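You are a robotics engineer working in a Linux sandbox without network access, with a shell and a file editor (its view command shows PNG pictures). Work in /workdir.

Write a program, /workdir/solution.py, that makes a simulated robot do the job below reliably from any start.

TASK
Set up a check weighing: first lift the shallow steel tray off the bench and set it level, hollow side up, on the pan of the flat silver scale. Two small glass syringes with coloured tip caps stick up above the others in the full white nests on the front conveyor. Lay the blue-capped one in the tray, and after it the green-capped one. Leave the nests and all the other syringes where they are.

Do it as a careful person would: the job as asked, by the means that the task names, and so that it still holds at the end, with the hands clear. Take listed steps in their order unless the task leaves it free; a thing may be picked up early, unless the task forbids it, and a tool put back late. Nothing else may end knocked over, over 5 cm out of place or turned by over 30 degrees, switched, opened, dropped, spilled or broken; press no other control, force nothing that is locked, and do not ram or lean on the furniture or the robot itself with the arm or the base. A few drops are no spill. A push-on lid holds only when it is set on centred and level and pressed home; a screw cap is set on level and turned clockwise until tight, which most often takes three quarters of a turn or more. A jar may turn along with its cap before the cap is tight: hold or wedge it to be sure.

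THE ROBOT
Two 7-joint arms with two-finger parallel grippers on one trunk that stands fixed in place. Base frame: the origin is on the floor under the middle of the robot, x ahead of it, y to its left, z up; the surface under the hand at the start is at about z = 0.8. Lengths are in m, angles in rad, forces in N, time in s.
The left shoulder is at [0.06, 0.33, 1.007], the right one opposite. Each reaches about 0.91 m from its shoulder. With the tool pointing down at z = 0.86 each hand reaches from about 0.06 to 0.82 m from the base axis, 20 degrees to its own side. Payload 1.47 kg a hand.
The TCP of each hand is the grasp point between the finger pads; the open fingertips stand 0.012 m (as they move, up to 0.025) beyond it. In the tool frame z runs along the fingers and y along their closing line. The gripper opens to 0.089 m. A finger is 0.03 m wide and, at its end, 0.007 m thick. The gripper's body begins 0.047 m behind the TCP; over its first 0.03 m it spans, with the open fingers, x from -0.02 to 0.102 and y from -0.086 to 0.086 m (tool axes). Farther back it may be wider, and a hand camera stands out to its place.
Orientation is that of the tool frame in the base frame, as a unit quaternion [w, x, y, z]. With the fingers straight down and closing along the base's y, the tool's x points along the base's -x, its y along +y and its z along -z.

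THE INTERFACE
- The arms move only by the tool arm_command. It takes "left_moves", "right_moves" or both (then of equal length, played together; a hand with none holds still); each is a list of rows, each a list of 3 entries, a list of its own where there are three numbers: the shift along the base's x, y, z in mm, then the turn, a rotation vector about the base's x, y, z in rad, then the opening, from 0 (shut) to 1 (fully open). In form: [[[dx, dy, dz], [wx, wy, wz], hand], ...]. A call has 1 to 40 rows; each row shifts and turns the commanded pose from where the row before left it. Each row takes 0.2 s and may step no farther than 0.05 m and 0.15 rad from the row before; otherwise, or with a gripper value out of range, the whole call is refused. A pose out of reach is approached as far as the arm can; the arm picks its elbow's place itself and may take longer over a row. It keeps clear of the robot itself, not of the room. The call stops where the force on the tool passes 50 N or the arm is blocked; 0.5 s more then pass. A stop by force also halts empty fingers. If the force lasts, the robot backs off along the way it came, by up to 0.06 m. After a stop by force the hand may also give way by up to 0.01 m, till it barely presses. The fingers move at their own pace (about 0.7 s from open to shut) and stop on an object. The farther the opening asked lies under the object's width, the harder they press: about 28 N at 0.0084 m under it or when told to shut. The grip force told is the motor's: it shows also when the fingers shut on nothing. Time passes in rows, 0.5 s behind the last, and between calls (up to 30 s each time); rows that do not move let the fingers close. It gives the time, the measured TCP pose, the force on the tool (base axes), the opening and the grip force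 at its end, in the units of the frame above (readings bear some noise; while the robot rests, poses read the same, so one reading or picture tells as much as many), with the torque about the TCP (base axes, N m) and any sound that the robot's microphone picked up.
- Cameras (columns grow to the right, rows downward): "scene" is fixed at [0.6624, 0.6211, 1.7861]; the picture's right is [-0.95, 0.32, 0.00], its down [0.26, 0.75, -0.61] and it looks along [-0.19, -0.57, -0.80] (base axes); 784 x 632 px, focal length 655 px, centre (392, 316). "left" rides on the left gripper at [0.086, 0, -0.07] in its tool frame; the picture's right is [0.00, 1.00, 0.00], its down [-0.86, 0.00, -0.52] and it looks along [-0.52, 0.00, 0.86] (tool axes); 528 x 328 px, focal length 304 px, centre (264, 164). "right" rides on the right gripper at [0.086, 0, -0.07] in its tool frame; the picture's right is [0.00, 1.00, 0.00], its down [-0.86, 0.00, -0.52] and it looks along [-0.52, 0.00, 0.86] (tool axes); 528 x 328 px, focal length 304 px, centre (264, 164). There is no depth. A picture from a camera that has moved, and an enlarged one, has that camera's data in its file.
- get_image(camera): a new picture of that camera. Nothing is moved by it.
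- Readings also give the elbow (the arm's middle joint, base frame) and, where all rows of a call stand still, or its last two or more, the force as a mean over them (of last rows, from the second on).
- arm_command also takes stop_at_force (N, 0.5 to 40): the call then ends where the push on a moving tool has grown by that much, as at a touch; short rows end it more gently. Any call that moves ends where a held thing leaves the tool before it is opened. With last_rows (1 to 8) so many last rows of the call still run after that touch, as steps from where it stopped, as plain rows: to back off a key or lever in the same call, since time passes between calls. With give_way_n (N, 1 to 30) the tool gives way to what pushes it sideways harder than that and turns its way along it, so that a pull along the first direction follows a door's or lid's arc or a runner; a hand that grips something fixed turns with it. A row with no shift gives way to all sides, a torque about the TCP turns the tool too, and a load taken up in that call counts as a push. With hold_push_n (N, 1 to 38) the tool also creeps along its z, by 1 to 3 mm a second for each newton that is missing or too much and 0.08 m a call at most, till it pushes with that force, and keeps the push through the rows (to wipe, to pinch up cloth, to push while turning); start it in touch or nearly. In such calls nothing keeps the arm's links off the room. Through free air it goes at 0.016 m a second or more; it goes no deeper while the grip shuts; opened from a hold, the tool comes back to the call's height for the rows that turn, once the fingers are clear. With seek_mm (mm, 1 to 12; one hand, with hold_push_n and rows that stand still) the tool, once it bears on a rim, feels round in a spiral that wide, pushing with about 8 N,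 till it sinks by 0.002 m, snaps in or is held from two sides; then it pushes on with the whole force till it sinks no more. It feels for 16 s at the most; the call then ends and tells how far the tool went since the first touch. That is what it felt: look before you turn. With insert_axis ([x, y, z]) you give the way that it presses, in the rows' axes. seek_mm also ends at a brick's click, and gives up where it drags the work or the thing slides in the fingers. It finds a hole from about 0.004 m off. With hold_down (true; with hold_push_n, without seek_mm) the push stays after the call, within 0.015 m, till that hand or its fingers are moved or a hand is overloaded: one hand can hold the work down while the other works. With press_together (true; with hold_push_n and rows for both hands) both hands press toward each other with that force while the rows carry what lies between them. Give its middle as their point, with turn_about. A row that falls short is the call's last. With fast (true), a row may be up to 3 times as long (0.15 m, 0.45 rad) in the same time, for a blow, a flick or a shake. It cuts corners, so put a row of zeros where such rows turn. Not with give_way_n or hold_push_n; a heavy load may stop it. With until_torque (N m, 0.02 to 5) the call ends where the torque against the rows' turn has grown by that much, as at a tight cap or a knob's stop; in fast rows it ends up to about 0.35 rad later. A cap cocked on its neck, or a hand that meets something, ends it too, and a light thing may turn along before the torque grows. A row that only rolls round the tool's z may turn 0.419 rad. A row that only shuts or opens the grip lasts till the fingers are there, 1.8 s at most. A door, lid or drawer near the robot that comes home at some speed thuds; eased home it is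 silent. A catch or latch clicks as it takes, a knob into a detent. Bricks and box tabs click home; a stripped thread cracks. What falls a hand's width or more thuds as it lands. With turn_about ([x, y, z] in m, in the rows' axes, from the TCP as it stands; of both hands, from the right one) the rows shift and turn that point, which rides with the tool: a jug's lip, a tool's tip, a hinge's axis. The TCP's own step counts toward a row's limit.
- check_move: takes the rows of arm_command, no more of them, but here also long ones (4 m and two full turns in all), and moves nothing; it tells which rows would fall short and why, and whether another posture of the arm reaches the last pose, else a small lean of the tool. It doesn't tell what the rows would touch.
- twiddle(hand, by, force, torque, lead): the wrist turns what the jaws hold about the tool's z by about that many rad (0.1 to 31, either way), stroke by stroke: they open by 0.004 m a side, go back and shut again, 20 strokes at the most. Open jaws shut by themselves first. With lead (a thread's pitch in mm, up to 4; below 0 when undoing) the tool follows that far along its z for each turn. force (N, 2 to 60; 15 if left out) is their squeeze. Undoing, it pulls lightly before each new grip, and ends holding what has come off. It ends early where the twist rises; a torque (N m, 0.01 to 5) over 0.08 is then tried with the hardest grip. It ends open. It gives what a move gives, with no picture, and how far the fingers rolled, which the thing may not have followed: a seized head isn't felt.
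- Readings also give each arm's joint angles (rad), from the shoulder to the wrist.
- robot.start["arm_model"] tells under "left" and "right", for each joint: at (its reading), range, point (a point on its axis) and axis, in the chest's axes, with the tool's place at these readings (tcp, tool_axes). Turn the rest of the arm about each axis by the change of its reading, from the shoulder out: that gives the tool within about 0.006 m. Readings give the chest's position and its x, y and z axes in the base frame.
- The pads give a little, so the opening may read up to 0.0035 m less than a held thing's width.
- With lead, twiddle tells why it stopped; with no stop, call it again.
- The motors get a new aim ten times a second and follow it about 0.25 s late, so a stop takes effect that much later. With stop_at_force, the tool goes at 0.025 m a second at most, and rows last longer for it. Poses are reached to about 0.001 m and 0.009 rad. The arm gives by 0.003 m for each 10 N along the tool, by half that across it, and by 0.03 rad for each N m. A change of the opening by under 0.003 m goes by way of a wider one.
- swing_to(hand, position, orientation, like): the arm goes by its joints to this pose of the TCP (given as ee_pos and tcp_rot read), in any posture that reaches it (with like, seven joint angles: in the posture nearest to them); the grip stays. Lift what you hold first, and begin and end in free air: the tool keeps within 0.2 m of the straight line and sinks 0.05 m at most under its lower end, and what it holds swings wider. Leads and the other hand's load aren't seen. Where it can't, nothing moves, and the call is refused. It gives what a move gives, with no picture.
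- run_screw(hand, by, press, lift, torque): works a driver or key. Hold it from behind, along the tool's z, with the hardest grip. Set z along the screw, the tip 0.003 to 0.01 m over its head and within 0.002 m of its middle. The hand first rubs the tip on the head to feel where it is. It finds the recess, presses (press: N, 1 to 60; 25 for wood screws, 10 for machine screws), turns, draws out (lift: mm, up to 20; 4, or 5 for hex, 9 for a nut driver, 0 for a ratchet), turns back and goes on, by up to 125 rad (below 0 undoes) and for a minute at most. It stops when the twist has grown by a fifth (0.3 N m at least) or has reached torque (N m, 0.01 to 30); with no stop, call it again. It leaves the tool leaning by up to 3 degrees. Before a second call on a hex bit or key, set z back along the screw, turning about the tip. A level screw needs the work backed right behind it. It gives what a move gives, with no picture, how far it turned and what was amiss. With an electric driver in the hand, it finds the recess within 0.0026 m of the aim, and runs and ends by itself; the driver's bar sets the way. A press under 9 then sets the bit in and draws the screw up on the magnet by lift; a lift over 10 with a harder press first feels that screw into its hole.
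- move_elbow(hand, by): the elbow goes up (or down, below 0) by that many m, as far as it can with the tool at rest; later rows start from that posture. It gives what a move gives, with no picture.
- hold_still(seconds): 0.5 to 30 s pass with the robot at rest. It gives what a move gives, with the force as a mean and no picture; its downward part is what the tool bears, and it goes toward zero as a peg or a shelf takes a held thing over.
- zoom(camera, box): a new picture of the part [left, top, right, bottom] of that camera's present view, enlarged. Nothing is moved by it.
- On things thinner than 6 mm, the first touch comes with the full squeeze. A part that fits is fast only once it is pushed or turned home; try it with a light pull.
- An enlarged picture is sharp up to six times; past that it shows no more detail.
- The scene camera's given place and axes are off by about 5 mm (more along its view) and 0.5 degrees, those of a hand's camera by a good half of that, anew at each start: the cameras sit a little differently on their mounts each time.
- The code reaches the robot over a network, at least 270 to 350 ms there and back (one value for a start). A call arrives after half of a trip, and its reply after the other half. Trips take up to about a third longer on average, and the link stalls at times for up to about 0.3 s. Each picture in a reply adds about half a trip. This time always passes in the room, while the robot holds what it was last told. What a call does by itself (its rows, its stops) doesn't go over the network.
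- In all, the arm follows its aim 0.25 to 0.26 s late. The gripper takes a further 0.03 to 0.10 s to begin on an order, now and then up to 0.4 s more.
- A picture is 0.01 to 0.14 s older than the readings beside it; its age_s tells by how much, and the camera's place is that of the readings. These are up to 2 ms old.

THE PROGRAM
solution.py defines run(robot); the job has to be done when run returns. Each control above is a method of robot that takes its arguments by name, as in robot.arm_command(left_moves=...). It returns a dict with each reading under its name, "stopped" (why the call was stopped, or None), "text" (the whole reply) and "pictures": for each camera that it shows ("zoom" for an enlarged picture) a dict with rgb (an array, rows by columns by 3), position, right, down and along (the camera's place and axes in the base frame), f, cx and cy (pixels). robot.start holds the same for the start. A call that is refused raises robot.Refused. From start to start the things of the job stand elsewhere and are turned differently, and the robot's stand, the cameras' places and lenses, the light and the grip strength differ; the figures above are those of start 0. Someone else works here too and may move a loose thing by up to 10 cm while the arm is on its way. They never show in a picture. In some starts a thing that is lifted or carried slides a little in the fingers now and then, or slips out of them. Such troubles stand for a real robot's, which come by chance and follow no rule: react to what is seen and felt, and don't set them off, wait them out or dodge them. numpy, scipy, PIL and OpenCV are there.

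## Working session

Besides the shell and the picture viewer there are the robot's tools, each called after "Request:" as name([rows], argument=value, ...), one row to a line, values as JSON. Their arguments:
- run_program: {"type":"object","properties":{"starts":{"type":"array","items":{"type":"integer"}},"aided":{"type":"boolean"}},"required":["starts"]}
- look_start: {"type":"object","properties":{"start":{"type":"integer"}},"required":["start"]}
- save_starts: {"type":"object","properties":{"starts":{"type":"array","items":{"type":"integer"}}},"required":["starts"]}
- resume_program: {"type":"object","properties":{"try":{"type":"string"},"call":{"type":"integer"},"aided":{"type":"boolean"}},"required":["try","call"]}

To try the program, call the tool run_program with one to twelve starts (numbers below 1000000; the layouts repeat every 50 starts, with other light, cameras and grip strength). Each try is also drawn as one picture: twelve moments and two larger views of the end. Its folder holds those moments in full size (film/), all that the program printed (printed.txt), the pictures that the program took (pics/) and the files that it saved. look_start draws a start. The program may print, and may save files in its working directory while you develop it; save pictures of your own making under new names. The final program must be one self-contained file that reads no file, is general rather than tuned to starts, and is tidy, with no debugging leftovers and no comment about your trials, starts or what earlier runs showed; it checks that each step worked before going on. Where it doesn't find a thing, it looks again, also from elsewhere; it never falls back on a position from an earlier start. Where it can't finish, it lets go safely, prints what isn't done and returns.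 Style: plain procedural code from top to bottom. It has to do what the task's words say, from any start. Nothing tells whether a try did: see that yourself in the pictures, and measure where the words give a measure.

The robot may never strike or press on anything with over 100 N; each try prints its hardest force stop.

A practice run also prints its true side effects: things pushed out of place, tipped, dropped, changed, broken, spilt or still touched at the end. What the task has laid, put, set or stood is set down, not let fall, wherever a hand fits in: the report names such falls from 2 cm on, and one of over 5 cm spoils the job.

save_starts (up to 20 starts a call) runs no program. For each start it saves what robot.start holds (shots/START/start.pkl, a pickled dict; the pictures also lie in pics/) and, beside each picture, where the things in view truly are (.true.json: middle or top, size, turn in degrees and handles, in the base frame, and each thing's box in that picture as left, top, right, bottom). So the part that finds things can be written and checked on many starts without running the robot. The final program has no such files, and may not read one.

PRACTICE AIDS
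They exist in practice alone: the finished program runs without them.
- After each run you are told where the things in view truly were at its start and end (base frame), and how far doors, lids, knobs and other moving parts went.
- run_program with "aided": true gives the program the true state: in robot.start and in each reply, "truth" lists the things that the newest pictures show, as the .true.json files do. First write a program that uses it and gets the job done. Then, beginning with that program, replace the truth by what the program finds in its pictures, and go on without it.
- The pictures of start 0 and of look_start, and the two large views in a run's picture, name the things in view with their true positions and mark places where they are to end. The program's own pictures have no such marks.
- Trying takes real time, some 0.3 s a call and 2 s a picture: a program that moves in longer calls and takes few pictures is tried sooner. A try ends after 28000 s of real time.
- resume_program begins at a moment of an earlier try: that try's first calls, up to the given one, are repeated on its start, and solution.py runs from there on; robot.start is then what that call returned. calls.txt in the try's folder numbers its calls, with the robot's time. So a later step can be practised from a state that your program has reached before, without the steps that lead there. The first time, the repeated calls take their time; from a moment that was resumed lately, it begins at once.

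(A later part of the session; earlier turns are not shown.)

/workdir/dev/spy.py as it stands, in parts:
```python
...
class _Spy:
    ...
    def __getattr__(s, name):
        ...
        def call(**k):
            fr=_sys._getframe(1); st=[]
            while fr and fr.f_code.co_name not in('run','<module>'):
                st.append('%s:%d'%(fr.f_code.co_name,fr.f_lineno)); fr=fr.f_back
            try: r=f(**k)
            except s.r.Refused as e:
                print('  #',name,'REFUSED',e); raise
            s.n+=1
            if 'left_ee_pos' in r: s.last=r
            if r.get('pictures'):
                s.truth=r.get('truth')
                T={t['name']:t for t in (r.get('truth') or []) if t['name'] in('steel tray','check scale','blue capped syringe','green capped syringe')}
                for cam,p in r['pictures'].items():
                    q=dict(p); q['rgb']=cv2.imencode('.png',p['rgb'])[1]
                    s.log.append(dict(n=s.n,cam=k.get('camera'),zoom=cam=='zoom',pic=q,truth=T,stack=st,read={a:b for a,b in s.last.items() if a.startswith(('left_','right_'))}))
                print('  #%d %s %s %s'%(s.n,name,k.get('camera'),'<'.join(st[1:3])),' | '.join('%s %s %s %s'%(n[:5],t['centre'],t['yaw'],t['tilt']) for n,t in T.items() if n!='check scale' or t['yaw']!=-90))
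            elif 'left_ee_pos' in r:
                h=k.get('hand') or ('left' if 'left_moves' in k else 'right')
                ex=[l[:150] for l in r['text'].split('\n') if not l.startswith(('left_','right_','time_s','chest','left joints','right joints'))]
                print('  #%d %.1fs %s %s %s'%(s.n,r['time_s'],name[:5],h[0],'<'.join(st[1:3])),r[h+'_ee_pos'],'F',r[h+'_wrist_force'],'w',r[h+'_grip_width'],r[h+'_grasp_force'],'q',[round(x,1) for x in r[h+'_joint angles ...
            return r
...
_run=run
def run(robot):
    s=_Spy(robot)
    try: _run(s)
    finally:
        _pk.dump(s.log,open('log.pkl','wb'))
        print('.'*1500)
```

Request:
run_program(starts=[0,1,2,7], aided=true)

```text
start 0: the program ran to its end; ended at 130 s after 95 calls; force stops 0; side effects: none; picture: runs/006_start0/film.png
truly, at the start (base frame, m): steel tray middle [0.349, 0.256, 0.809], turned -126.0 degrees; check scale pan top [0.378, -0.15, 0.818], turned -90.0 degrees; blue capped syringe middle [0.741, -0.209, 0.948], turned -90.0 degrees; green capped syringe middle [0.741, 0.134, 0.948], turned -90.0 degrees; front left syringe nest middle [0.826, 0.075, 0.906], turned -90.0 degrees; front right syringe nest middle [0.826, -0.235, 0.906], turned -90.0 degrees; grey capped syringe middle [0.575, 0.195, 0.837], turned -90.0 degrees; check scale middle [0.36, -0.15, 0.809], turned -90.0 degrees; red pot lid middle [0.565, -0.23, 0.879], turned -90.0 degrees; blue sample rack middle [0.575, 0.22, 0.817], turned -90.0 degrees; check scale tare button middle [0.274, -0.205, 0.819], slid to -0.0 (shut 0.0, open 0.002); reject pot middle [0.565, -0.23, 0.841], turned -90.0 degrees; green pot lid middle [0.575, -0.33, 0.879], turned -90.0 degrees
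truly, at the end (base frame, m): steel tray middle [0.381, -0.15, 0.827], turned -90.0 degrees; check scale pan top [0.378, -0.15, 0.818], turned -90.0 degrees; blue capped syringe middle [0.369, -0.179, 0.828], turned -178.0 degrees; green capped syringe middle [0.395, -0.12, 0.828], turned -2.0 degrees; front left syringe nest middle [0.826, 0.074, 0.906], turned -90.0 degrees; front right syringe nest middle [0.826, -0.235, 0.906], turned -90.0 degrees; green pot lid middle [0.575, -0.33, 0.879], turned -90.0 degrees; red emergency stop button middle [0.407, -0.695, 0.907], slid to 0.0 (shut 0.0, open 0.007); row lifter switch middle [0.312, -0.695, 0.888], turned to 45.0 degrees (shut -45.0, open 45.0); quality sample pot middle [0.575, -0.33, 0.841], turned -90.0 degrees; red pot lid middle [0.565, -0.23, 0.879], turned -90.0 degrees; grey capped syringe middle [0.575, 0.195, 0.837], turned -90.0 degrees; blue sample rack middle [0.575, 0.22, 0.817], turned -90.0 degrees; reject pot middle [0.565, -0.23, 0.841], turned -90.0 degrees; check scale tare button middle [0.274, -0.205, 0.819], slid to -0.0 (shut 0.0, open 0.002); blue reset button middle [0.405, -0.785, 0.885], slid to -0.0 (shut 0.0, open 0.004)
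truly, parts that move: check scale tare button slides from 0 (shut) to 2 (open) mm: -0 at the start, -0 to -0 on the way, -0 at the end; red emergency stop button slides from 0 (shut) to 7 (open) mm: 0 at the start, 0 to 0 on the way, 0 at the end; row lifter switch turns from -45 (shut) to 45 (open) degrees: 45 at the start, 45 to 45 on the way, 45 at the end; blue reset button slides from 0 (shut) to 4 (open) mm: -0 at the start, -0 to -0 on the way, -0 at the end
0.1 q [0.6, 0.1, 0.2, 2.3, 1.4, 0.5, -1.9] el 1.29
  #89 get_image left  steel [0.381, -0.15, 0.827] -90.0 0 | blue  [0.369, -0.179, 0.828] -178.0 86 | green [0.395, -0.12, 0.828] -2.0 86
  #90 124.0s arm_c l above:39 [0.4062, -0.0866, 0.9608] F [-0.7, -0.2, -0.7] w 0.0888 0.0 q [0.6, 0.2, 0.2, 1.9, 0.5, 1.0, -1.6] el 1.29
  #91 get_image left  steel [0.381, -0.15, 0.827] -90.0 0 | blue  [0.369, -0.179, 0.828] -178.0 86 | green [0.395, -0.12, 0.828] -2.0 86
  #92 get_image left  steel [0.381, -0.15, 0.827] -90.0 0 | blue  [0.369, -0.179, 0.828] -178.0 86 | green [0.395, -0.12, 0.828] -2.0 86
  #93 zoom left  steel [0.381, -0.15, 0.827] -90.0 0 | blue  [0.369, -0.179, 0.828] -178.0 86 | green [0.395, -0.12, 0.828] -2.0 86
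  #94 129.2s arm_c l  [0.3996, 0.3612, 1.1201] F [2.1, -0.9, -0.7] w 0.0888 0.1 q [0.3, -0.5, -0.3, 2.0, -0.1, 1.6, -2.7] el 1.29
  #95 get_image scene  steel [0.381, -0.15, 0.827] -90.0 0 | blue  [0.369, -0.179, 0.828] -178.0 86 | green [0.395, -0.12, 0.828] -2.0 86
............................................................................................................................................................................................................................................................................................................................................................................................................................................................................................................................................................................................................................................................................................................................................................................................................................................................................................................................................................................................................................................................................................................................................................................................................................................................................................................................................................................................................................................................................................................................................................

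start 1: the program ran to its end; ended at 127 s after 95 calls; force stops 0; side effects: none; picture: runs/006_start1/film.png
truly, at the start (base frame, m): steel tray middle [0.462, 0.136, 0.809], turned 105.0 degrees; check scale pan top [0.378, -0.15, 0.818], turned -90.0 degrees; blue capped syringe middle [0.741, -0.209, 0.948], turned -90.0 degrees; green capped syringe middle [0.741, 0.134, 0.948], turned -90.0 degrees; front left syringe nest middle [0.826, 0.074, 0.906], turned -90.0 degrees; front right syringe nest middle [0.826, -0.235, 0.906], turned -90.0 degrees; grey capped syringe middle [0.575, 0.195, 0.837], turned -90.0 degrees; blue sample rack middle [0.575, 0.22, 0.817], turned -90.0 degrees; red pot lid middle [0.565, -0.23, 0.879], turned -90.0 degrees; check scale middle [0.36, -0.15, 0.809], turned -90.0 degrees; check scale tare button middle [0.274, -0.205, 0.819], slid to -0.0 (shut 0.0, open 0.002); syringe middle [0.733, 0.152, 0.884], turned -90.0 degrees; syringe middle [0.733, 0.117, 0.884], turned -90.0 degrees; syringe middle [0.743, 0.135, 0.884], turned -90.0 degrees; syringe middle [0.733, 0.083, 0.884], turned -90.0 degrees; syringe middle [0.753, 0.152, 0.884], turned -90.0 degrees
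truly, at the end (base frame, m): steel tray middle [0.38, -0.149, 0.827], turned 90.0 degrees; check scale pan top [0.378, -0.15, 0.818], turned -90.0 degrees; blue capped syringe middle [0.364, -0.179, 0.828], turned -178.0 degrees; green capped syringe middle [0.392, -0.121, 0.828], turned -1.0 degrees; front left syringe nest middle [0.826, 0.074, 0.906], turned -90.0 degrees; front right syringe nest middle [0.826, -0.235, 0.906], turned -90.0 degrees; green pot lid middle [0.575, -0.33, 0.879], turned -90.0 degrees; red emergency stop button middle [0.407, -0.695, 0.907], slid to 0.0 (shut 0.0, open 0.007); row lifter switch middle [0.312, -0.695, 0.888], turned to 45.0 degrees (shut -45.0, open 45.0); quality sample pot middle [0.575, -0.33, 0.841], turned -90.0 degrees; red pot lid middle [0.565, -0.23, 0.879], turned -90.0 degrees; grey capped syringe middle [0.575, 0.195, 0.837], turned -90.0 degrees; blue sample rack middle [0.575, 0.22, 0.817], turned -90.0 degrees; green start button middle [0.53, 0.618, 0.86], slid to -0.0 (shut 0.0, open 0.004); reject pot middle [0.565, -0.23, 0.841], turned -90.0 degrees; check scale tare button middle [0.274, -0.205, 0.819], slid to -0.0 (shut 0.0, open 0.002)
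truly, parts that move: check scale tare button slides from 0 (shut) to 2 (open) mm: -0 at the start, -0 to -0 on the way, -0 at the end; green start button slides from 0 (shut) to 4 (open) mm: -0 at the start, -0 to -0 on the way, -0 at the end; leak tester lid turns from 0 (shut) to 105 (open) degrees: -0 at the start, -0 to -0 on the way, -0 at the end; red emergency stop button slides from 0 (shut) to 7 (open) mm: 0 at the start, 0 to 0 on the way, 0 at the end; row lifter switch turns from -45 (shut) to 45 (open) degrees: 45 at the start, 45 to 45 on the way, 45 at the end
3 0.0 q [0.6, 0.1, 0.2, 2.3, 1.4, 0.5, -1.9] el 1.29
  #89 get_image left  steel [0.38, -0.149, 0.827] 90.0 0 | blue  [0.364, -0.179, 0.828] -178.0 86 | green [0.392, -0.121, 0.828] -1.0 86
  #90 121.1s arm_c l above:39 [0.4028, -0.0891, 0.9618] F [0.0, -0.1, -0.8] w 0.0888 0.1 q [0.6, 0.2, 0.1, 1.9, 0.5, 1.0, -1.6] el 1.29
  #91 get_image left  steel [0.38, -0.149, 0.827] 90.0 0 | blue  [0.364, -0.179, 0.828] -178.0 86 | green [0.392, -0.121, 0.828] -1.0 86
  #92 get_image left  steel [0.38, -0.149, 0.827] 90.0 0 | blue  [0.364, -0.179, 0.828] -178.0 86 | green [0.392, -0.121, 0.828] -1.0 86
  #93 zoom left  steel [0.38, -0.149, 0.827] 90.0 0 | blue  [0.364, -0.179, 0.828] -178.0 86 | green [0.392, -0.121, 0.828] -1.0 86
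  #94 126.0s arm_c l  [0.4009, 0.3601, 1.1194] F [1.0, -0.3, 0.2] w 0.0888 0.0 q [0.3, -0.5, -0.3, 2.0, -0.1, 1.6, -2.6] el 1.29
  #95 get_image scene  steel [0.38, -0.149, 0.827] 90.0 0 | blue  [0.364, -0.179, 0.828] -178.0 86 | green [0.392, -0.121, 0.828] -1.0 86
............................................................................................................................................................................................................................................................................................................................................................................................................................................................................................................................................................................................................................................................................................................................................................................................................................................................................................................................................................................................................................................................................................................................................................................................................................................................................................................................................................................................................................................................................................................................................................

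start 2: the program ran to its end; ended at 122 s after 95 calls; force stops 0; side effects: none; picture: runs/006_start2/film.png
truly, at the start (base frame, m): steel tray middle [0.404, 0.084, 0.809], turned 44.0 degrees; check scale pan top [0.378, -0.15, 0.818], turned -90.0 degrees; blue capped syringe middle [0.741, -0.209, 0.948], turned -90.0 degrees; green capped syringe middle [0.741, 0.134, 0.948], turned -90.0 degrees; front left syringe nest middle [0.826, 0.074, 0.906], turned -90.0 degrees; front right syringe nest middle [0.826, -0.235, 0.906], turned -90.0 degrees; check scale middle [0.36, -0.15, 0.809], turned -90.0 degrees; check scale tare button middle [0.274, -0.205, 0.819], slid to -0.0 (shut 0.0, open 0.002); red pot lid middle [0.565, -0.23, 0.879], turned -90.0 degrees; reject pot middle [0.565, -0.23, 0.841], turned -90.0 degrees; green pot lid middle [0.575, -0.33, 0.879], turned -90.0 degrees; quality sample pot middle [0.575, -0.33, 0.841], turned -90.0 degrees; grey capped syringe middle [0.575, 0.195, 0.837], turned -90.0 degrees; blue sample rack middle [0.575, 0.22, 0.817], turned -90.0 degrees; syringe middle [0.733, -0.158, 0.884], turned -90.0 degrees; syringe middle [0.733, -0.192, 0.884], turned -90.0 degrees
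truly, at the end (base frame, m): steel tray middle [0.38, -0.15, 0.827], turned 91.0 degrees; check scale pan top [0.378, -0.15, 0.818], turned -90.0 degrees; blue capped syringe middle [0.364, -0.181, 0.828], turned -178.0 degrees; green capped syringe middle [0.392, -0.121, 0.828], turned -5.0 degrees; front left syringe nest middle [0.826, 0.074, 0.906], turned -90.0 degrees; front right syringe nest middle [0.826, -0.235, 0.906], turned -90.0 degrees; green pot lid middle [0.575, -0.33, 0.879], turned -90.0 degrees; red emergency stop button middle [0.407, -0.695, 0.907], slid to 0.0 (shut 0.0, open 0.007); row lifter switch middle [0.312, -0.695, 0.888], turned to 45.0 degrees (shut -45.0, open 45.0); quality sample pot middle [0.575, -0.33, 0.841], turned -90.0 degrees; red pot lid middle [0.565, -0.23, 0.879], turned -90.0 degrees; grey capped syringe middle [0.575, 0.195, 0.837], turned -90.0 degrees; blue sample rack middle [0.575, 0.22, 0.817], turned -90.0 degrees; reject pot middle [0.565, -0.23, 0.841], turned -90.0 degrees; blue reset button middle [0.405, -0.785, 0.885], slid to -0.0 (shut 0.0, open 0.004); check scale tare button middle [0.274, -0.205, 0.819], slid to -0.0 (shut 0.0, open 0.002)
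truly, parts that move: check scale tare button slides from 0 (shut) to 2 (open) mm: -0 at the start, -0 to -0 on the way, -0 at the end; red emergency stop button slides from 0 (shut) to 7 (open) mm: 0 at the start, 0 to 0 on the way, 0 at the end; row lifter switch turns from -45 (shut) to 45 (open) degrees: 45 at the start, 45 to 45 on the way, 45 at the end; blue reset button slides from 0 (shut) to 4 (open) mm: -0 at the start, -0 to -0 on the way, -0 at the end; nest stops switch turns from -45 (shut) to 45 (open) degrees: -45 at the start, -45 to -45 on the way, -45 at the end
 0.0224 0.1 q [0.6, 0.1, 0.2, 2.3, 1.4, 0.5, -1.9] el 1.29
  #89 get_image left  steel [0.38, -0.15, 0.827] 91.0 0 | blue  [0.364, -0.181, 0.828] -178.0 86 | green [0.392, -0.121, 0.828] -5.0 86
  #90 115.2s arm_c l above:39 [0.4041, -0.0869, 0.9601] F [0.3, 0.2, -0.1] w 0.0885 0.0 q [0.6, 0.2, 0.1, 1.9, 0.5, 1.0, -1.6] el 1.29
  #91 get_image left  steel [0.38, -0.15, 0.827] 91.0 0 | blue  [0.364, -0.181, 0.828] -178.0 86 | green [0.392, -0.121, 0.828] -5.0 86
  #92 get_image left  steel [0.38, -0.15, 0.827] 91.0 0 | blue  [0.364, -0.181, 0.828] -178.0 86 | green [0.392, -0.121, 0.828] -5.0 86
  #93 zoom left  steel [0.38, -0.15, 0.827] 91.0 0 | blue  [0.364, -0.181, 0.828] -178.0 86 | green [0.392, -0.121, 0.828] -5.0 86
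  #94 121.0s arm_c l  [0.3984, 0.3603, 1.1194] F [0.1, 0.7, -0.6] w 0.0885 0.0 q [0.3, -0.5, -0.3, 2.0, -0.1, 1.6, -2.7] el 1.29
  #95 get_image scene  steel [0.38, -0.15, 0.827] 91.0 0 | blue  [0.364, -0.181, 0.828] -178.0 86 | green [0.392, -0.121, 0.828] -5.0 86
............................................................................................................................................................................................................................................................................................................................................................................................................................................................................................................................................................................................................................................................................................................................................................................................................................................................................................................................................................................................................................................................................................................................................................................................................................................................................................................................................................................................................................................................................................................................................................

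start 7: the program ran to its end; ended at 130 s after 95 calls; force stops 0; side effects: none; picture: runs/006_start7/film.png
truly, at the start (base frame, m): steel tray middle [0.497, 0.04, 0.809], turned -178.0 degrees; check scale pan top [0.428, -0.15, 0.818], turned -90.0 degrees; blue capped syringe middle [0.791, -0.209, 0.948], turned -90.0 degrees; green capped syringe middle [0.791, 0.134, 0.948], turned -90.0 degrees; front left syringe nest middle [0.876, 0.074, 0.906], turned -90.0 degrees; front right syringe nest middle [0.876, -0.235, 0.906], turned -90.0 degrees; grey capped syringe middle [0.625, 0.195, 0.837], turned -90.0 degrees; check scale tare button middle [0.324, -0.205, 0.819], slid to -0.0 (shut 0.0, open 0.002); check scale middle [0.41, -0.15, 0.809], turned -90.0 degrees; blue sample rack middle [0.625, 0.22, 0.817], turned -90.0 degrees; red pot lid middle [0.615, -0.23, 0.879], turned -90.0 degrees; green pot lid middle [0.625, -0.33, 0.879], turned -90.0 degrees; reject pot middle [0.615, -0.23, 0.841], turned -90.0 degrees; syringe middle [0.783, 0.152, 0.884], turned -90.0 degrees; syringe middle [0.783, 0.117, 0.884], turned -90.0 degrees; syringe middle [0.793, 0.135, 0.884], turned -90.0 degrees
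truly, at the end (base frame, m): steel tray middle [0.43, -0.15, 0.827], turned -90.0 degrees; check scale pan top [0.428, -0.15, 0.818], turned -90.0 degrees; blue capped syringe middle [0.419, -0.179, 0.828], turned -179.0 degrees; green capped syringe middle [0.443, -0.121, 0.828], turned -1.0 degrees; front left syringe nest middle [0.876, 0.074, 0.906], turned -90.0 degrees; front right syringe nest middle [0.876, -0.235, 0.906], turned -90.0 degrees; red emergency stop button middle [0.457, -0.695, 0.907], slid to 0.0 (shut 0.0, open 0.007); row lifter switch middle [0.362, -0.695, 0.888], turned to 45.0 degrees (shut -45.0, open 45.0); green pot lid middle [0.625, -0.33, 0.879], turned -90.0 degrees; quality sample pot middle [0.625, -0.33, 0.841], turned -90.0 degrees; red pot lid middle [0.615, -0.23, 0.879], turned -90.0 degrees; check scale tare button middle [0.324, -0.205, 0.819], slid to -0.0 (shut 0.0, open 0.002); grey capped syringe middle [0.625, 0.195, 0.837], turned -90.0 degrees; blue sample rack middle [0.625, 0.22, 0.817], turned -90.0 degrees; nest stops switch middle [0.362, -0.785, 0.888], turned to -45.0 degrees (shut -45.0, open 45.0); blue reset button middle [0.455, -0.785, 0.885], slid to -0.0 (shut 0.0, open 0.004)
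truly, parts that move: check scale tare button slides from 0 (shut) to 2 (open) mm: -0 at the start, -0 to -0 on the way, -0 at the end; red emergency stop button slides from 0 (shut) to 7 (open) mm: 0 at the start, 0 to 0 on the way, 0 at the end; row lifter switch turns from -45 (shut) to 45 (open) degrees: 45 at the start, 45 to 45 on the way, 45 at the end; nest stops switch turns from -45 (shut) to 45 (open) degrees: -45 at the start, -45 to -45 on the way, -45 at the end; blue reset button slides from 0 (shut) to 4 (open) mm: -0 at the start, -0 to -0 on the way, -0 at the end
24 0.1 q [0.6, 0.2, 0.2, 2.1, 1.3, 0.6, -1.9] el 1.28
  #89 get_image left  steel [0.43, -0.15, 0.827] -90.0 0 | blue  [0.419, -0.179, 0.828] -179.0 86 | green [0.443, -0.121, 0.828] -1.0 86
  #90 123.3s arm_c l above:39 [0.4556, -0.0882, 0.9608] F [0.7, 0.3, 0.1] w 0.0888 0.0 q [0.6, 0.3, 0.1, 1.7, 0.5, 1.1, -1.6] el 1.27
  #91 get_image left  steel [0.43, -0.15, 0.827] -90.0 0 | blue  [0.419, -0.179, 0.828] -179.0 86 | green [0.443, -0.121, 0.828] -1.0 86
  #92 get_image left  steel [0.43, -0.15, 0.827] -90.0 0 | blue  [0.419, -0.179, 0.828] -179.0 86 | green [0.443, -0.121, 0.828] -1.0 86
  #93 zoom left  steel [0.43, -0.15, 0.827] -90.0 0 | blue  [0.419, -0.179, 0.828] -179.0 86 | green [0.443, -0.121, 0.828] -1.0 86
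  #94 129.2s arm_c l  [0.4032, 0.3595, 1.1221] F [-0.5, -0.5, 0.1] w 0.0888 0.0 q [0.3, -0.5, -0.3, 2.0, -0.1, 1.6, -2.7] el 1.29
  #95 get_image scene  steel [0.43, -0.15, 0.827] -90.0 0 | blue  [0.419, -0.179, 0.828] -179.0 86 | green [0.443, -0.121, 0.828] -1.0 86
............................................................................................................................................................................................................................................................................................................................................................................................................................................................................................................................................................................................................................................................................................................................................................................................................................................................................................................................................................................................................................................................................................................................................................................................................................................................................................................................................................................................................................................................................................................................................................
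```

```bash
cd /workdir; grep -l -E "MOVED|SLIP" runs/006*/printed.txt; grep -v "^\.\.\." runs/006_start0/printed.txt | head -66 | grep -v zoom | cut -c1-170 | sed 's/get_image//; s/arm_c//'; python3 - <<'E'
import pickle,cv2,numpy as np
ims=[]
for s in (0,1,2,7):
    L=pickle.load(open(f'/workdir/runs/006_start{s}/log.pkl','rb'))
    L=[e for e in L if e['cam']!='scene'][:9]
    for i in (0,1,2,4,6,7):
        e=L[i]; im=cv2.imdecode(e['pic']['rgb'],1)[:,:,::-1].copy(); cv2.putText(im,f"{s}:{e['n']}",(4,16),0,0.6,(0,0,255),1); ims.append(cv2.resize(im,(396,246),interpolation=cv2.INTER_AREA))
cv2.imwrite('/tmp/a.png',np.vstack([np.hstack(ims[i::6]) for i in range(6)]))
E
```

```text
  #1  scene  steel [0.349, 0.256, 0.809] -126.0 0 | blue  [0.741, -0.209, 0.948] -90.0 0 | green [0.741, 0.134, 0.948] -90.0 0
  #2 2.3s  r above:39 [0.3685, -0.1479, 1.0548] F [-0.2, -0.3, 0.6] w 0.0891 0.0 q [0.7, -0.2, -0.3, 2.0, 0.2, 1.6, -2.5] el 1.30
  #3  right  steel [0.349, 0.256, 0.809] -126.0 0 | blue  [0.741, -0.209, 0.948] -90.0 0 | green [0.741, 0.134, 0.948] -90.0 0
  #4 5.5s  r  [0.3994, -0.45, 1.1186] F [-0.2, 0.8, -0.7] w 0.0891 0.0 q [0.4, -0.5, -0.6, 2.0, -0.2, 1.6, -2.8] el 1.29
  #5 7.2s  l above:39 [0.3639, 0.1655, 1.1446] F [-0.5, -0.3, 0.1] w 0.0889 0.0 q [1.3, -0.3, -0.8, 1.7, 0.1, 1.9, -2.4] el 1.30
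  #6  left  steel [0.349, 0.256, 0.809] -126.0 0 | blue  [0.741, -0.209, 0.948] -90.0 0 | green [0.741, 0.134, 0.948] -90.0 0
  #7 10.1s  l  [0.3055, 0.2871, 0.9697] F [-0.1, 0.2, 0.5] w 0.035 0.0 q [0.8, -0.9, -0.5, 2.7, -0.4, 1.3, -1.6] el 1.22
  #8  left  steel [0.349, 0.256, 0.809] -126.0 0 | blue  [0.741, -0.209, 0.948] -90.0 0 | green [0.741, 0.134, 0.948] -90.0 0
  #9 12.2s  l  [0.3055, 0.2878, 0.8607] F [0.3, 0.9, 0.0] w 0.035 0.1 q [0.8, -0.8, -0.6, 2.9, -0.5, 1.0, -1.6] el 1.25
  #10  left  steel [0.349, 0.256, 0.809] -126.0 0 | blue  [0.741, -0.209, 0.948] -90.0 0 | green [0.741, 0.134, 0.948] -90.0 0
  #11 14.9s  l  [0.306, 0.2874, 0.8308] F [-0.5, -0.2, 0.5] w 0.035 0.0 q [0.8, -0.7, -0.7, 2.9, -0.6, 0.8, -1.6] el 1.26
  #12  left  steel [0.349, 0.256, 0.809] -126.0 0 | blue  [0.741, -0.209, 0.948] -90.0 0 | green [0.741, 0.134, 0.948] -90.0 0
  #13 17.1s  l  [0.306, 0.2872, 0.8308] F [-0.8, -0.8, 0.6] w 0.0027 25.0 q [0.8, -0.7, -0.7, 2.9, -0.6, 0.8, -1.6] el 1.26
  #14 19.1s hold_ r  [0.3993, -0.4496, 1.1187] F [-0.1, 0.4, -0.2] w 0.0891 0.1 q [0.4, -0.5, -0.6, 2.0, -0.2, 1.6, -2.8] el 1.29
  #15  left  steel [0.349, 0.256, 0.809] -126.0 0 | blue  [0.741, -0.209, 0.948] -90.0 0 | green [0.741, 0.134, 0.948] -90.0 0
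  #16 21.5s  l  [0.3058, 0.2877, 0.8703] F [0.0, 0.5, -2.1] w 0.0027 25.3 q [0.8, -0.8, -0.6, 2.9, -0.5, 1.0, -1.6] el 1.24
  #17 23.4s hold_ r  [0.3994, -0.4496, 1.1187] F [-0.4, -0.2, 0.1] w 0.0891 0.2 q [0.4, -0.5, -0.6, 2.0, -0.2, 1.6, -2.8] el 1.29
[-0.3, -0.3, -1.0] [0.03, 0.04, -0.02]
  #18  left  steel [0.349, 0.256, 0.848] -126.0 1 | blue  [0.741, -0.209, 0.948] -90.0 0 | green [0.741, 0.134, 0.948] -90.0 0
  #19 29.4s  l  [0.3253, -0.1505, 0.8701] F [-0.2, -0.2, -1.0] w 0.0027 25.4 q [1.3, 0.4, -0.2, 1.9, 0.1, 0.9, -0.6] el 1.26
  #20  left  steel [0.379, -0.15, 0.848] -90.0 1 | blue  [0.741, -0.209, 0.948] -90.0 0 | green [0.741, 0.134, 0.948] -90.0 0
  #21  scene  steel [0.379, -0.15, 0.848] -90.0 1 | blue  [0.741, -0.209, 0.948] -90.0 0 | green [0.741, 0.134, 0.948] -90.0 0
  #23 34.0s  l  [0.3266, -0.1505, 0.8489] F [-0.6, -0.3, -0.9] w 0.0027 25.2 q [1.3, 0.4, -0.2, 1.9, 0.1, 0.9, -0.6] el 1.26 stopped in row 9 (left hand): the force 
  #24  left  steel [0.38, -0.15, 0.827] -90.0 0 | blue  [0.741, -0.209, 0.948] -90.0 0 | green [0.741, 0.134, 0.948] -90.0 0
  #25 36.3s  l  [0.326, -0.15, 0.8488] F [-0.4, -0.1, 0.3] w 0.0267 0.1 q [1.3, 0.4, -0.2, 1.9, 0.1, 0.9, -0.6] el 1.26
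  #26 37.9s  l  [0.3256, -0.1507, 0.9288] F [-0.3, -0.3, -0.7] w 0.0267 0.1 q [1.3, 0.3, -0.2, 1.8, 0.1, 1.1, -0.6] el 1.27
  #27 40.4s  l above:39 [0.3653, -0.162, 1.0105] F [0.3, -0.3, 0.8] w 0.0889 0.0 q [1.0, 0.3, -0.1, 1.5, 0.3, 1.3, -1.5] el 1.27
  #28  left  steel [0.38, -0.15, 0.827] -90.0 0 | blue  [0.741, -0.209, 0.948] -90.0 0 | green [0.741, 0.134, 0.948] -90.0 0
  #29 44.6s  l  [0.3997, 0.3592, 1.1188] F [-0.9, -0.7, 0.1] w 0.0889 0.1 q [0.7, -0.6, -0.6, 2.0, -0.3, 1.6, -2.5] el 1.28
  #30  scene  steel [0.38, -0.15, 0.827] -90.0 0 | blue  [0.741, -0.209, 0.948] -90.0 0 | green [0.741, 0.134, 0.948] -90.0 0
  #31  scene  steel [0.38, -0.15, 0.827] -90.0 0 | blue  [0.741, -0.209, 0.948] -90.0 0 | green [0.741, 0.134, 0.948] -90.0 0
  #32 48.4s swing r  [0.5496, -0.2209, 1.1201] F [0.2, 1.0, -0.1] w 0.0891 0.0 q [0.5, -0.0, -0.2, 1.7, -0.1, 1.3, -2.7] el 1.30
  #33  right  steel [0.38, -0.15, 0.827] -90.0 0 | blue  [0.741, -0.209, 0.948] -90.0 0 | green [0.741, 0.134, 0.948] -90.0 0
  #34 51.5s  r  [0.6686, -0.1903, 1.0255] F [0.3, 0.6, -0.4] w 0.0359 0.0 q [0.5, 0.2, -0.2, 1.9, -0.5, 0.6, -2.3] el 1.29
  #35  right  steel [0.38, -0.15, 0.827] -90.0 0 | blue  [0.741, -0.209, 0.948] -90.0 0 | green [0.741, 0.134, 0.948] -90.0 0
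  #36  right  steel [0.38, -0.15, 0.827] -90.0 0 | blue  [0.741, -0.209, 0.948] -90.0 0 | green [0.741, 0.134, 0.948] -90.0 0
  #38 55.6s  r  [0.6913, -0.1958, 0.9746] F [0.6, -0.1, -0.6] w 0.0359 0.1 q [0.5, 0.3, -0.2, 1.9, -0.5, 0.5, -2.2] el 1.27
  #39  right  steel [0.38, -0.15, 0.827] -90.0 0 | blue  [0.741, -0.209, 0.948] -90.0 0 | green [0.741, 0.134, 0.948] -90.0 0
  #40  right  steel [0.38, -0.15, 0.827] -90.0 0 | blue  [0.741, -0.209, 0.948] -90.0 0 | green [0.741, 0.134, 0.948] -90.0 0
  #42 58.9s  r  [0.7266, -0.2049, 0.9648] F [0.1, 0.5, -0.3] w 0.0359 0.1 q [0.4, 0.4, -0.2, 1.8, -0.4, 0.5, -2.3] el 1.26
  #43  right  steel [0.38, -0.15, 0.827] -90.0 0 | blue  [0.741, -0.209, 0.948] -90.0 0 | green [0.741, 0.134, 0.948] -90.0 0
  #44 60.9s  r  [0.7264, -0.205, 0.9649] F [0.2, 0.7, -0.3] w 0.016 0.1 q [0.4, 0.4, -0.2, 1.8, -0.4, 0.5, -2.3] el 1.26
  #45 62.4s  r  [0.7264, -0.205, 0.9648] F [-0.6, 0.6, -0.7] w 0.0104 28.2 q [0.4, 0.4, -0.2, 1.8, -0.4, 0.5, -2.3] el 1.26
  #46  right  steel [0.38, -0.15, 0.827] -90.0 0 | blue  [0.741, -0.209, 0.948] -89.0 1 | green [0.741, 0.134, 0.948] -90.0 0
  #47 64.5s  r  [0.7258, -0.2044, 0.9853] F [-0.5, 0.4, -0.2] w 0.0104 28.1 q [0.4, 0.4, -0.2, 1.7, -0.4, 0.5, -2.3] el 1.26
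  #48  right  steel [0.38, -0.15, 0.827] -90.0 0 | blue  [0.741, -0.208, 0.969] -89.0 1 | green [0.741, 0.134, 0.948] -90.0 0
  #49 68.1s  r  [0.5184, -0.2008, 0.9701] F [-0.5, 0.3, 0.5] w 0.0104 27.7 q [0.4, 0.0, -0.1, 2.0, 0.0, 1.1, -2.1] el 1.30
  #50  right  steel [0.38, -0.15, 0.827] -90.0 0 | blue  [0.521, -0.203, 0.948] -122.0 36 | green [0.741, 0.134, 0.948] -90.0 0
  #51 71.7s  r  [0.3653, -0.1933, 0.8883] F [0.1, -0.2, 0.0] w 0.0104 28.1 q [0.3, -0.3, -0.3, 2.7, 0.9, 1.0, -2.2] el 1.30
  #52  right  steel [0.38, -0.15, 0.827] -90.0 0 | blue  [0.365, -0.179, 0.871] -178.0 83 | green [0.741, 0.134, 0.948] -90.0 0
  #53 76.5s  r  [0.3648, -0.1936, 0.85] F [0.0, -0.5, 0.3] w 0.0104 27.8 q [0.3, -0.2, -0.4, 2.7, 1.0, 0.9, -2.4] el 1.30 stopped in row 15 (right hand): the force o
  #54  right  steel [0.38, -0.15, 0.827] -90.0 0 | blue  [0.365, -0.179, 0.832] -178.0 83 | green [0.741, 0.134, 0.948] -90.0 0
  #55 78.8s  r  [0.3637, -0.1932, 0.8508] F [0.1, -1.4, -0.7] w 0.0223 0.0 q [0.3, -0.2, -0.4, 2.7, 1.0, 0.9, -2.4] el 1.30
  #56 80.6s  r  [0.3646, -0.193, 0.9095] F [0.0, 0.2, -0.6] w 0.0223 0.0 q [0.3, -0.4, -0.3, 2.7, 0.9, 1.0, -2.2] el 1.30
  #57  right  steel [0.381, -0.15, 0.827] -90.0 0 | blue  [0.369, -0.179, 0.828] -178.0 86 | green [0.741, 0.134, 0.948] -90.0 0
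  #58 83.3s  r above:39 [0.3766, -0.2124, 0.9596] F [-0.2, -0.8, -0.4] w 0.0888 0.0 q [0.3, -0.3, -0.2, 2.4, 0.4, 1.2, -2.1] el 1.30
  #59  right  steel [0.381, -0.15, 0.827] -90.0 0 | blue  [0.369, -0.179, 0.828] -178.0 86 | green [0.741, 0.134, 0.948] -90.0 0
  #60  right  steel [0.381, -0.15, 0.827] -90.0 0 | blue  [0.369, -0.179, 0.828] -178.0 86 | green [0.741, 0.134, 0.948] -90.0 0
  #62 87.7s  r  [0.4003, -0.4488, 1.1207] F [-0.3, 0.3, 0.7] w 0.0888 0.0 q [0.2, -0.4, -0.4, 2.0, -0.2, 1.6, -2.9] el 1.29
  #63  scene  steel [0.381, -0.15, 0.827] -90.0 0 | blue  [0.369, -0.179, 0.828] -178.0 86 | green [0.741, 0.134, 0.948] -90.0 0
  #64 90.3s swing l  [0.55, 0.2199, 1.1196] F [0.0, 0.1, 0.2] w 0.0889 0.0 q [0.5, -0.0, -0.2, 1.7, -0.1, 1.3, -2.7] el 1.30
  #65  left  steel [0.381, -0.15, 0.827] -90.0 0 | blue  [0.369, -0.179, 0.828] -178.0 86 | green [0.741, 0.134, 0.948] -90.0 0
```

View /tmp/a.png

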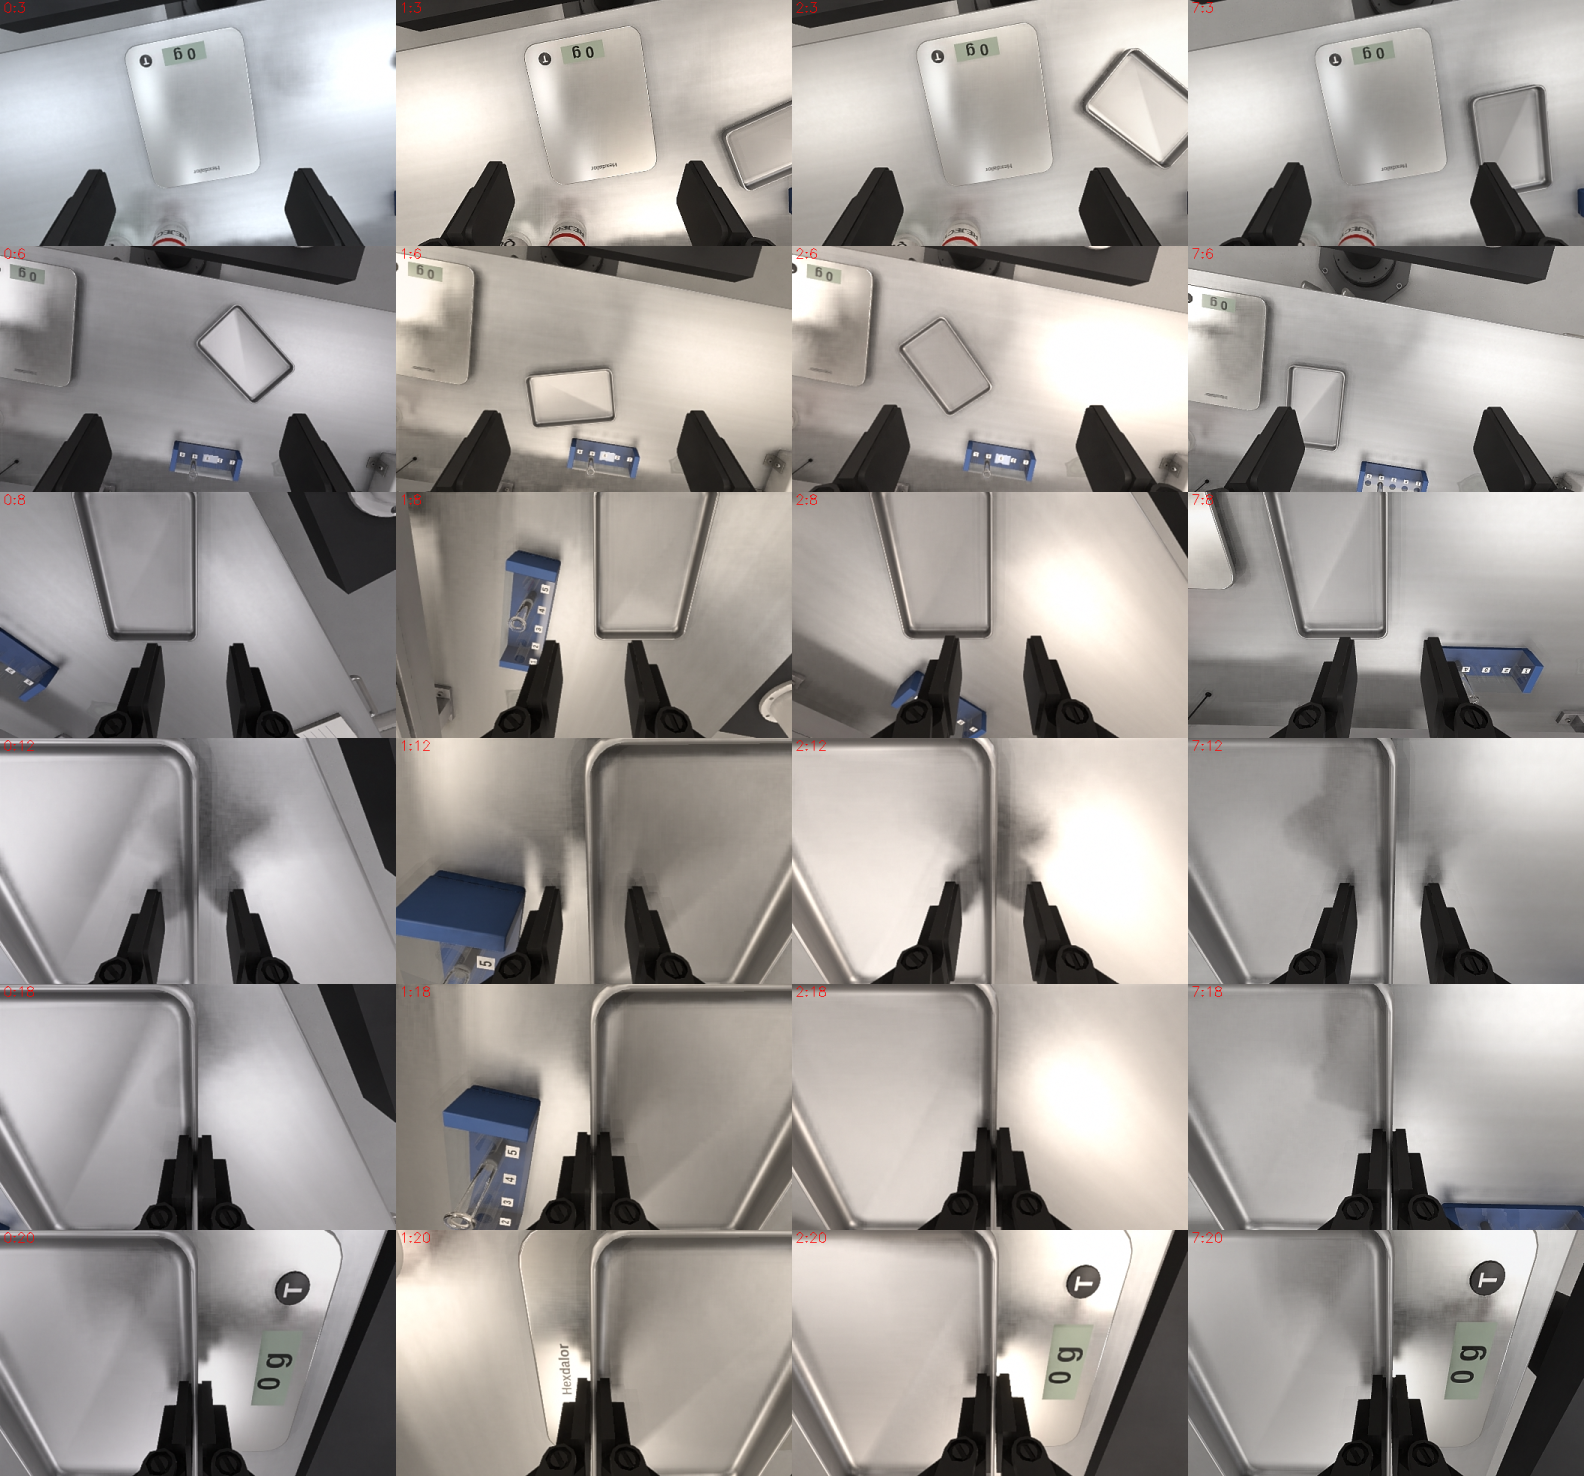

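```bash
cd /workdir; python3 - <<'E'
s=open('dev/spy.py').read()
s=s.replace("""    s=_Spy(robot)
    try: _run(s)
    finally:
        _pk.dump(s.log,open('log.pkl','wb'))
        print('.'*1500)
""","""    s=_Spy(robot)
    import builtins as _b
    f=open('log.txt','w'); said=[]
    def _p(*a,**k):
        _b.print(*a,file=f,**k); f.flush()
        if not str(a[0]).startswith(('  #','[')): said.append(' '.join(map(str,a))[:110])
    globals()['print']=_p
    try: _run(s)
    finally:
        _pk.dump(s.log,open('log.pkl','wb'))
        del globals()['print']
        print(' / '.join(said)[-500:])
""")
s=s.replace("h=k.get('hand') or ('left' if 'left_moves' in k else 'right')","h=k.get('hand') or ('left' if 'left_moves' in k else 'right' if 'right_moves' in k else s.h); s.h=h")
s=s.replace("s.n=0;","s.n=0; s.h='left';")
open('dev/spy.py','w').write(s)
E
cat dev/aided.py dev/spy.py > solution.py
```

```text
(no output)
```

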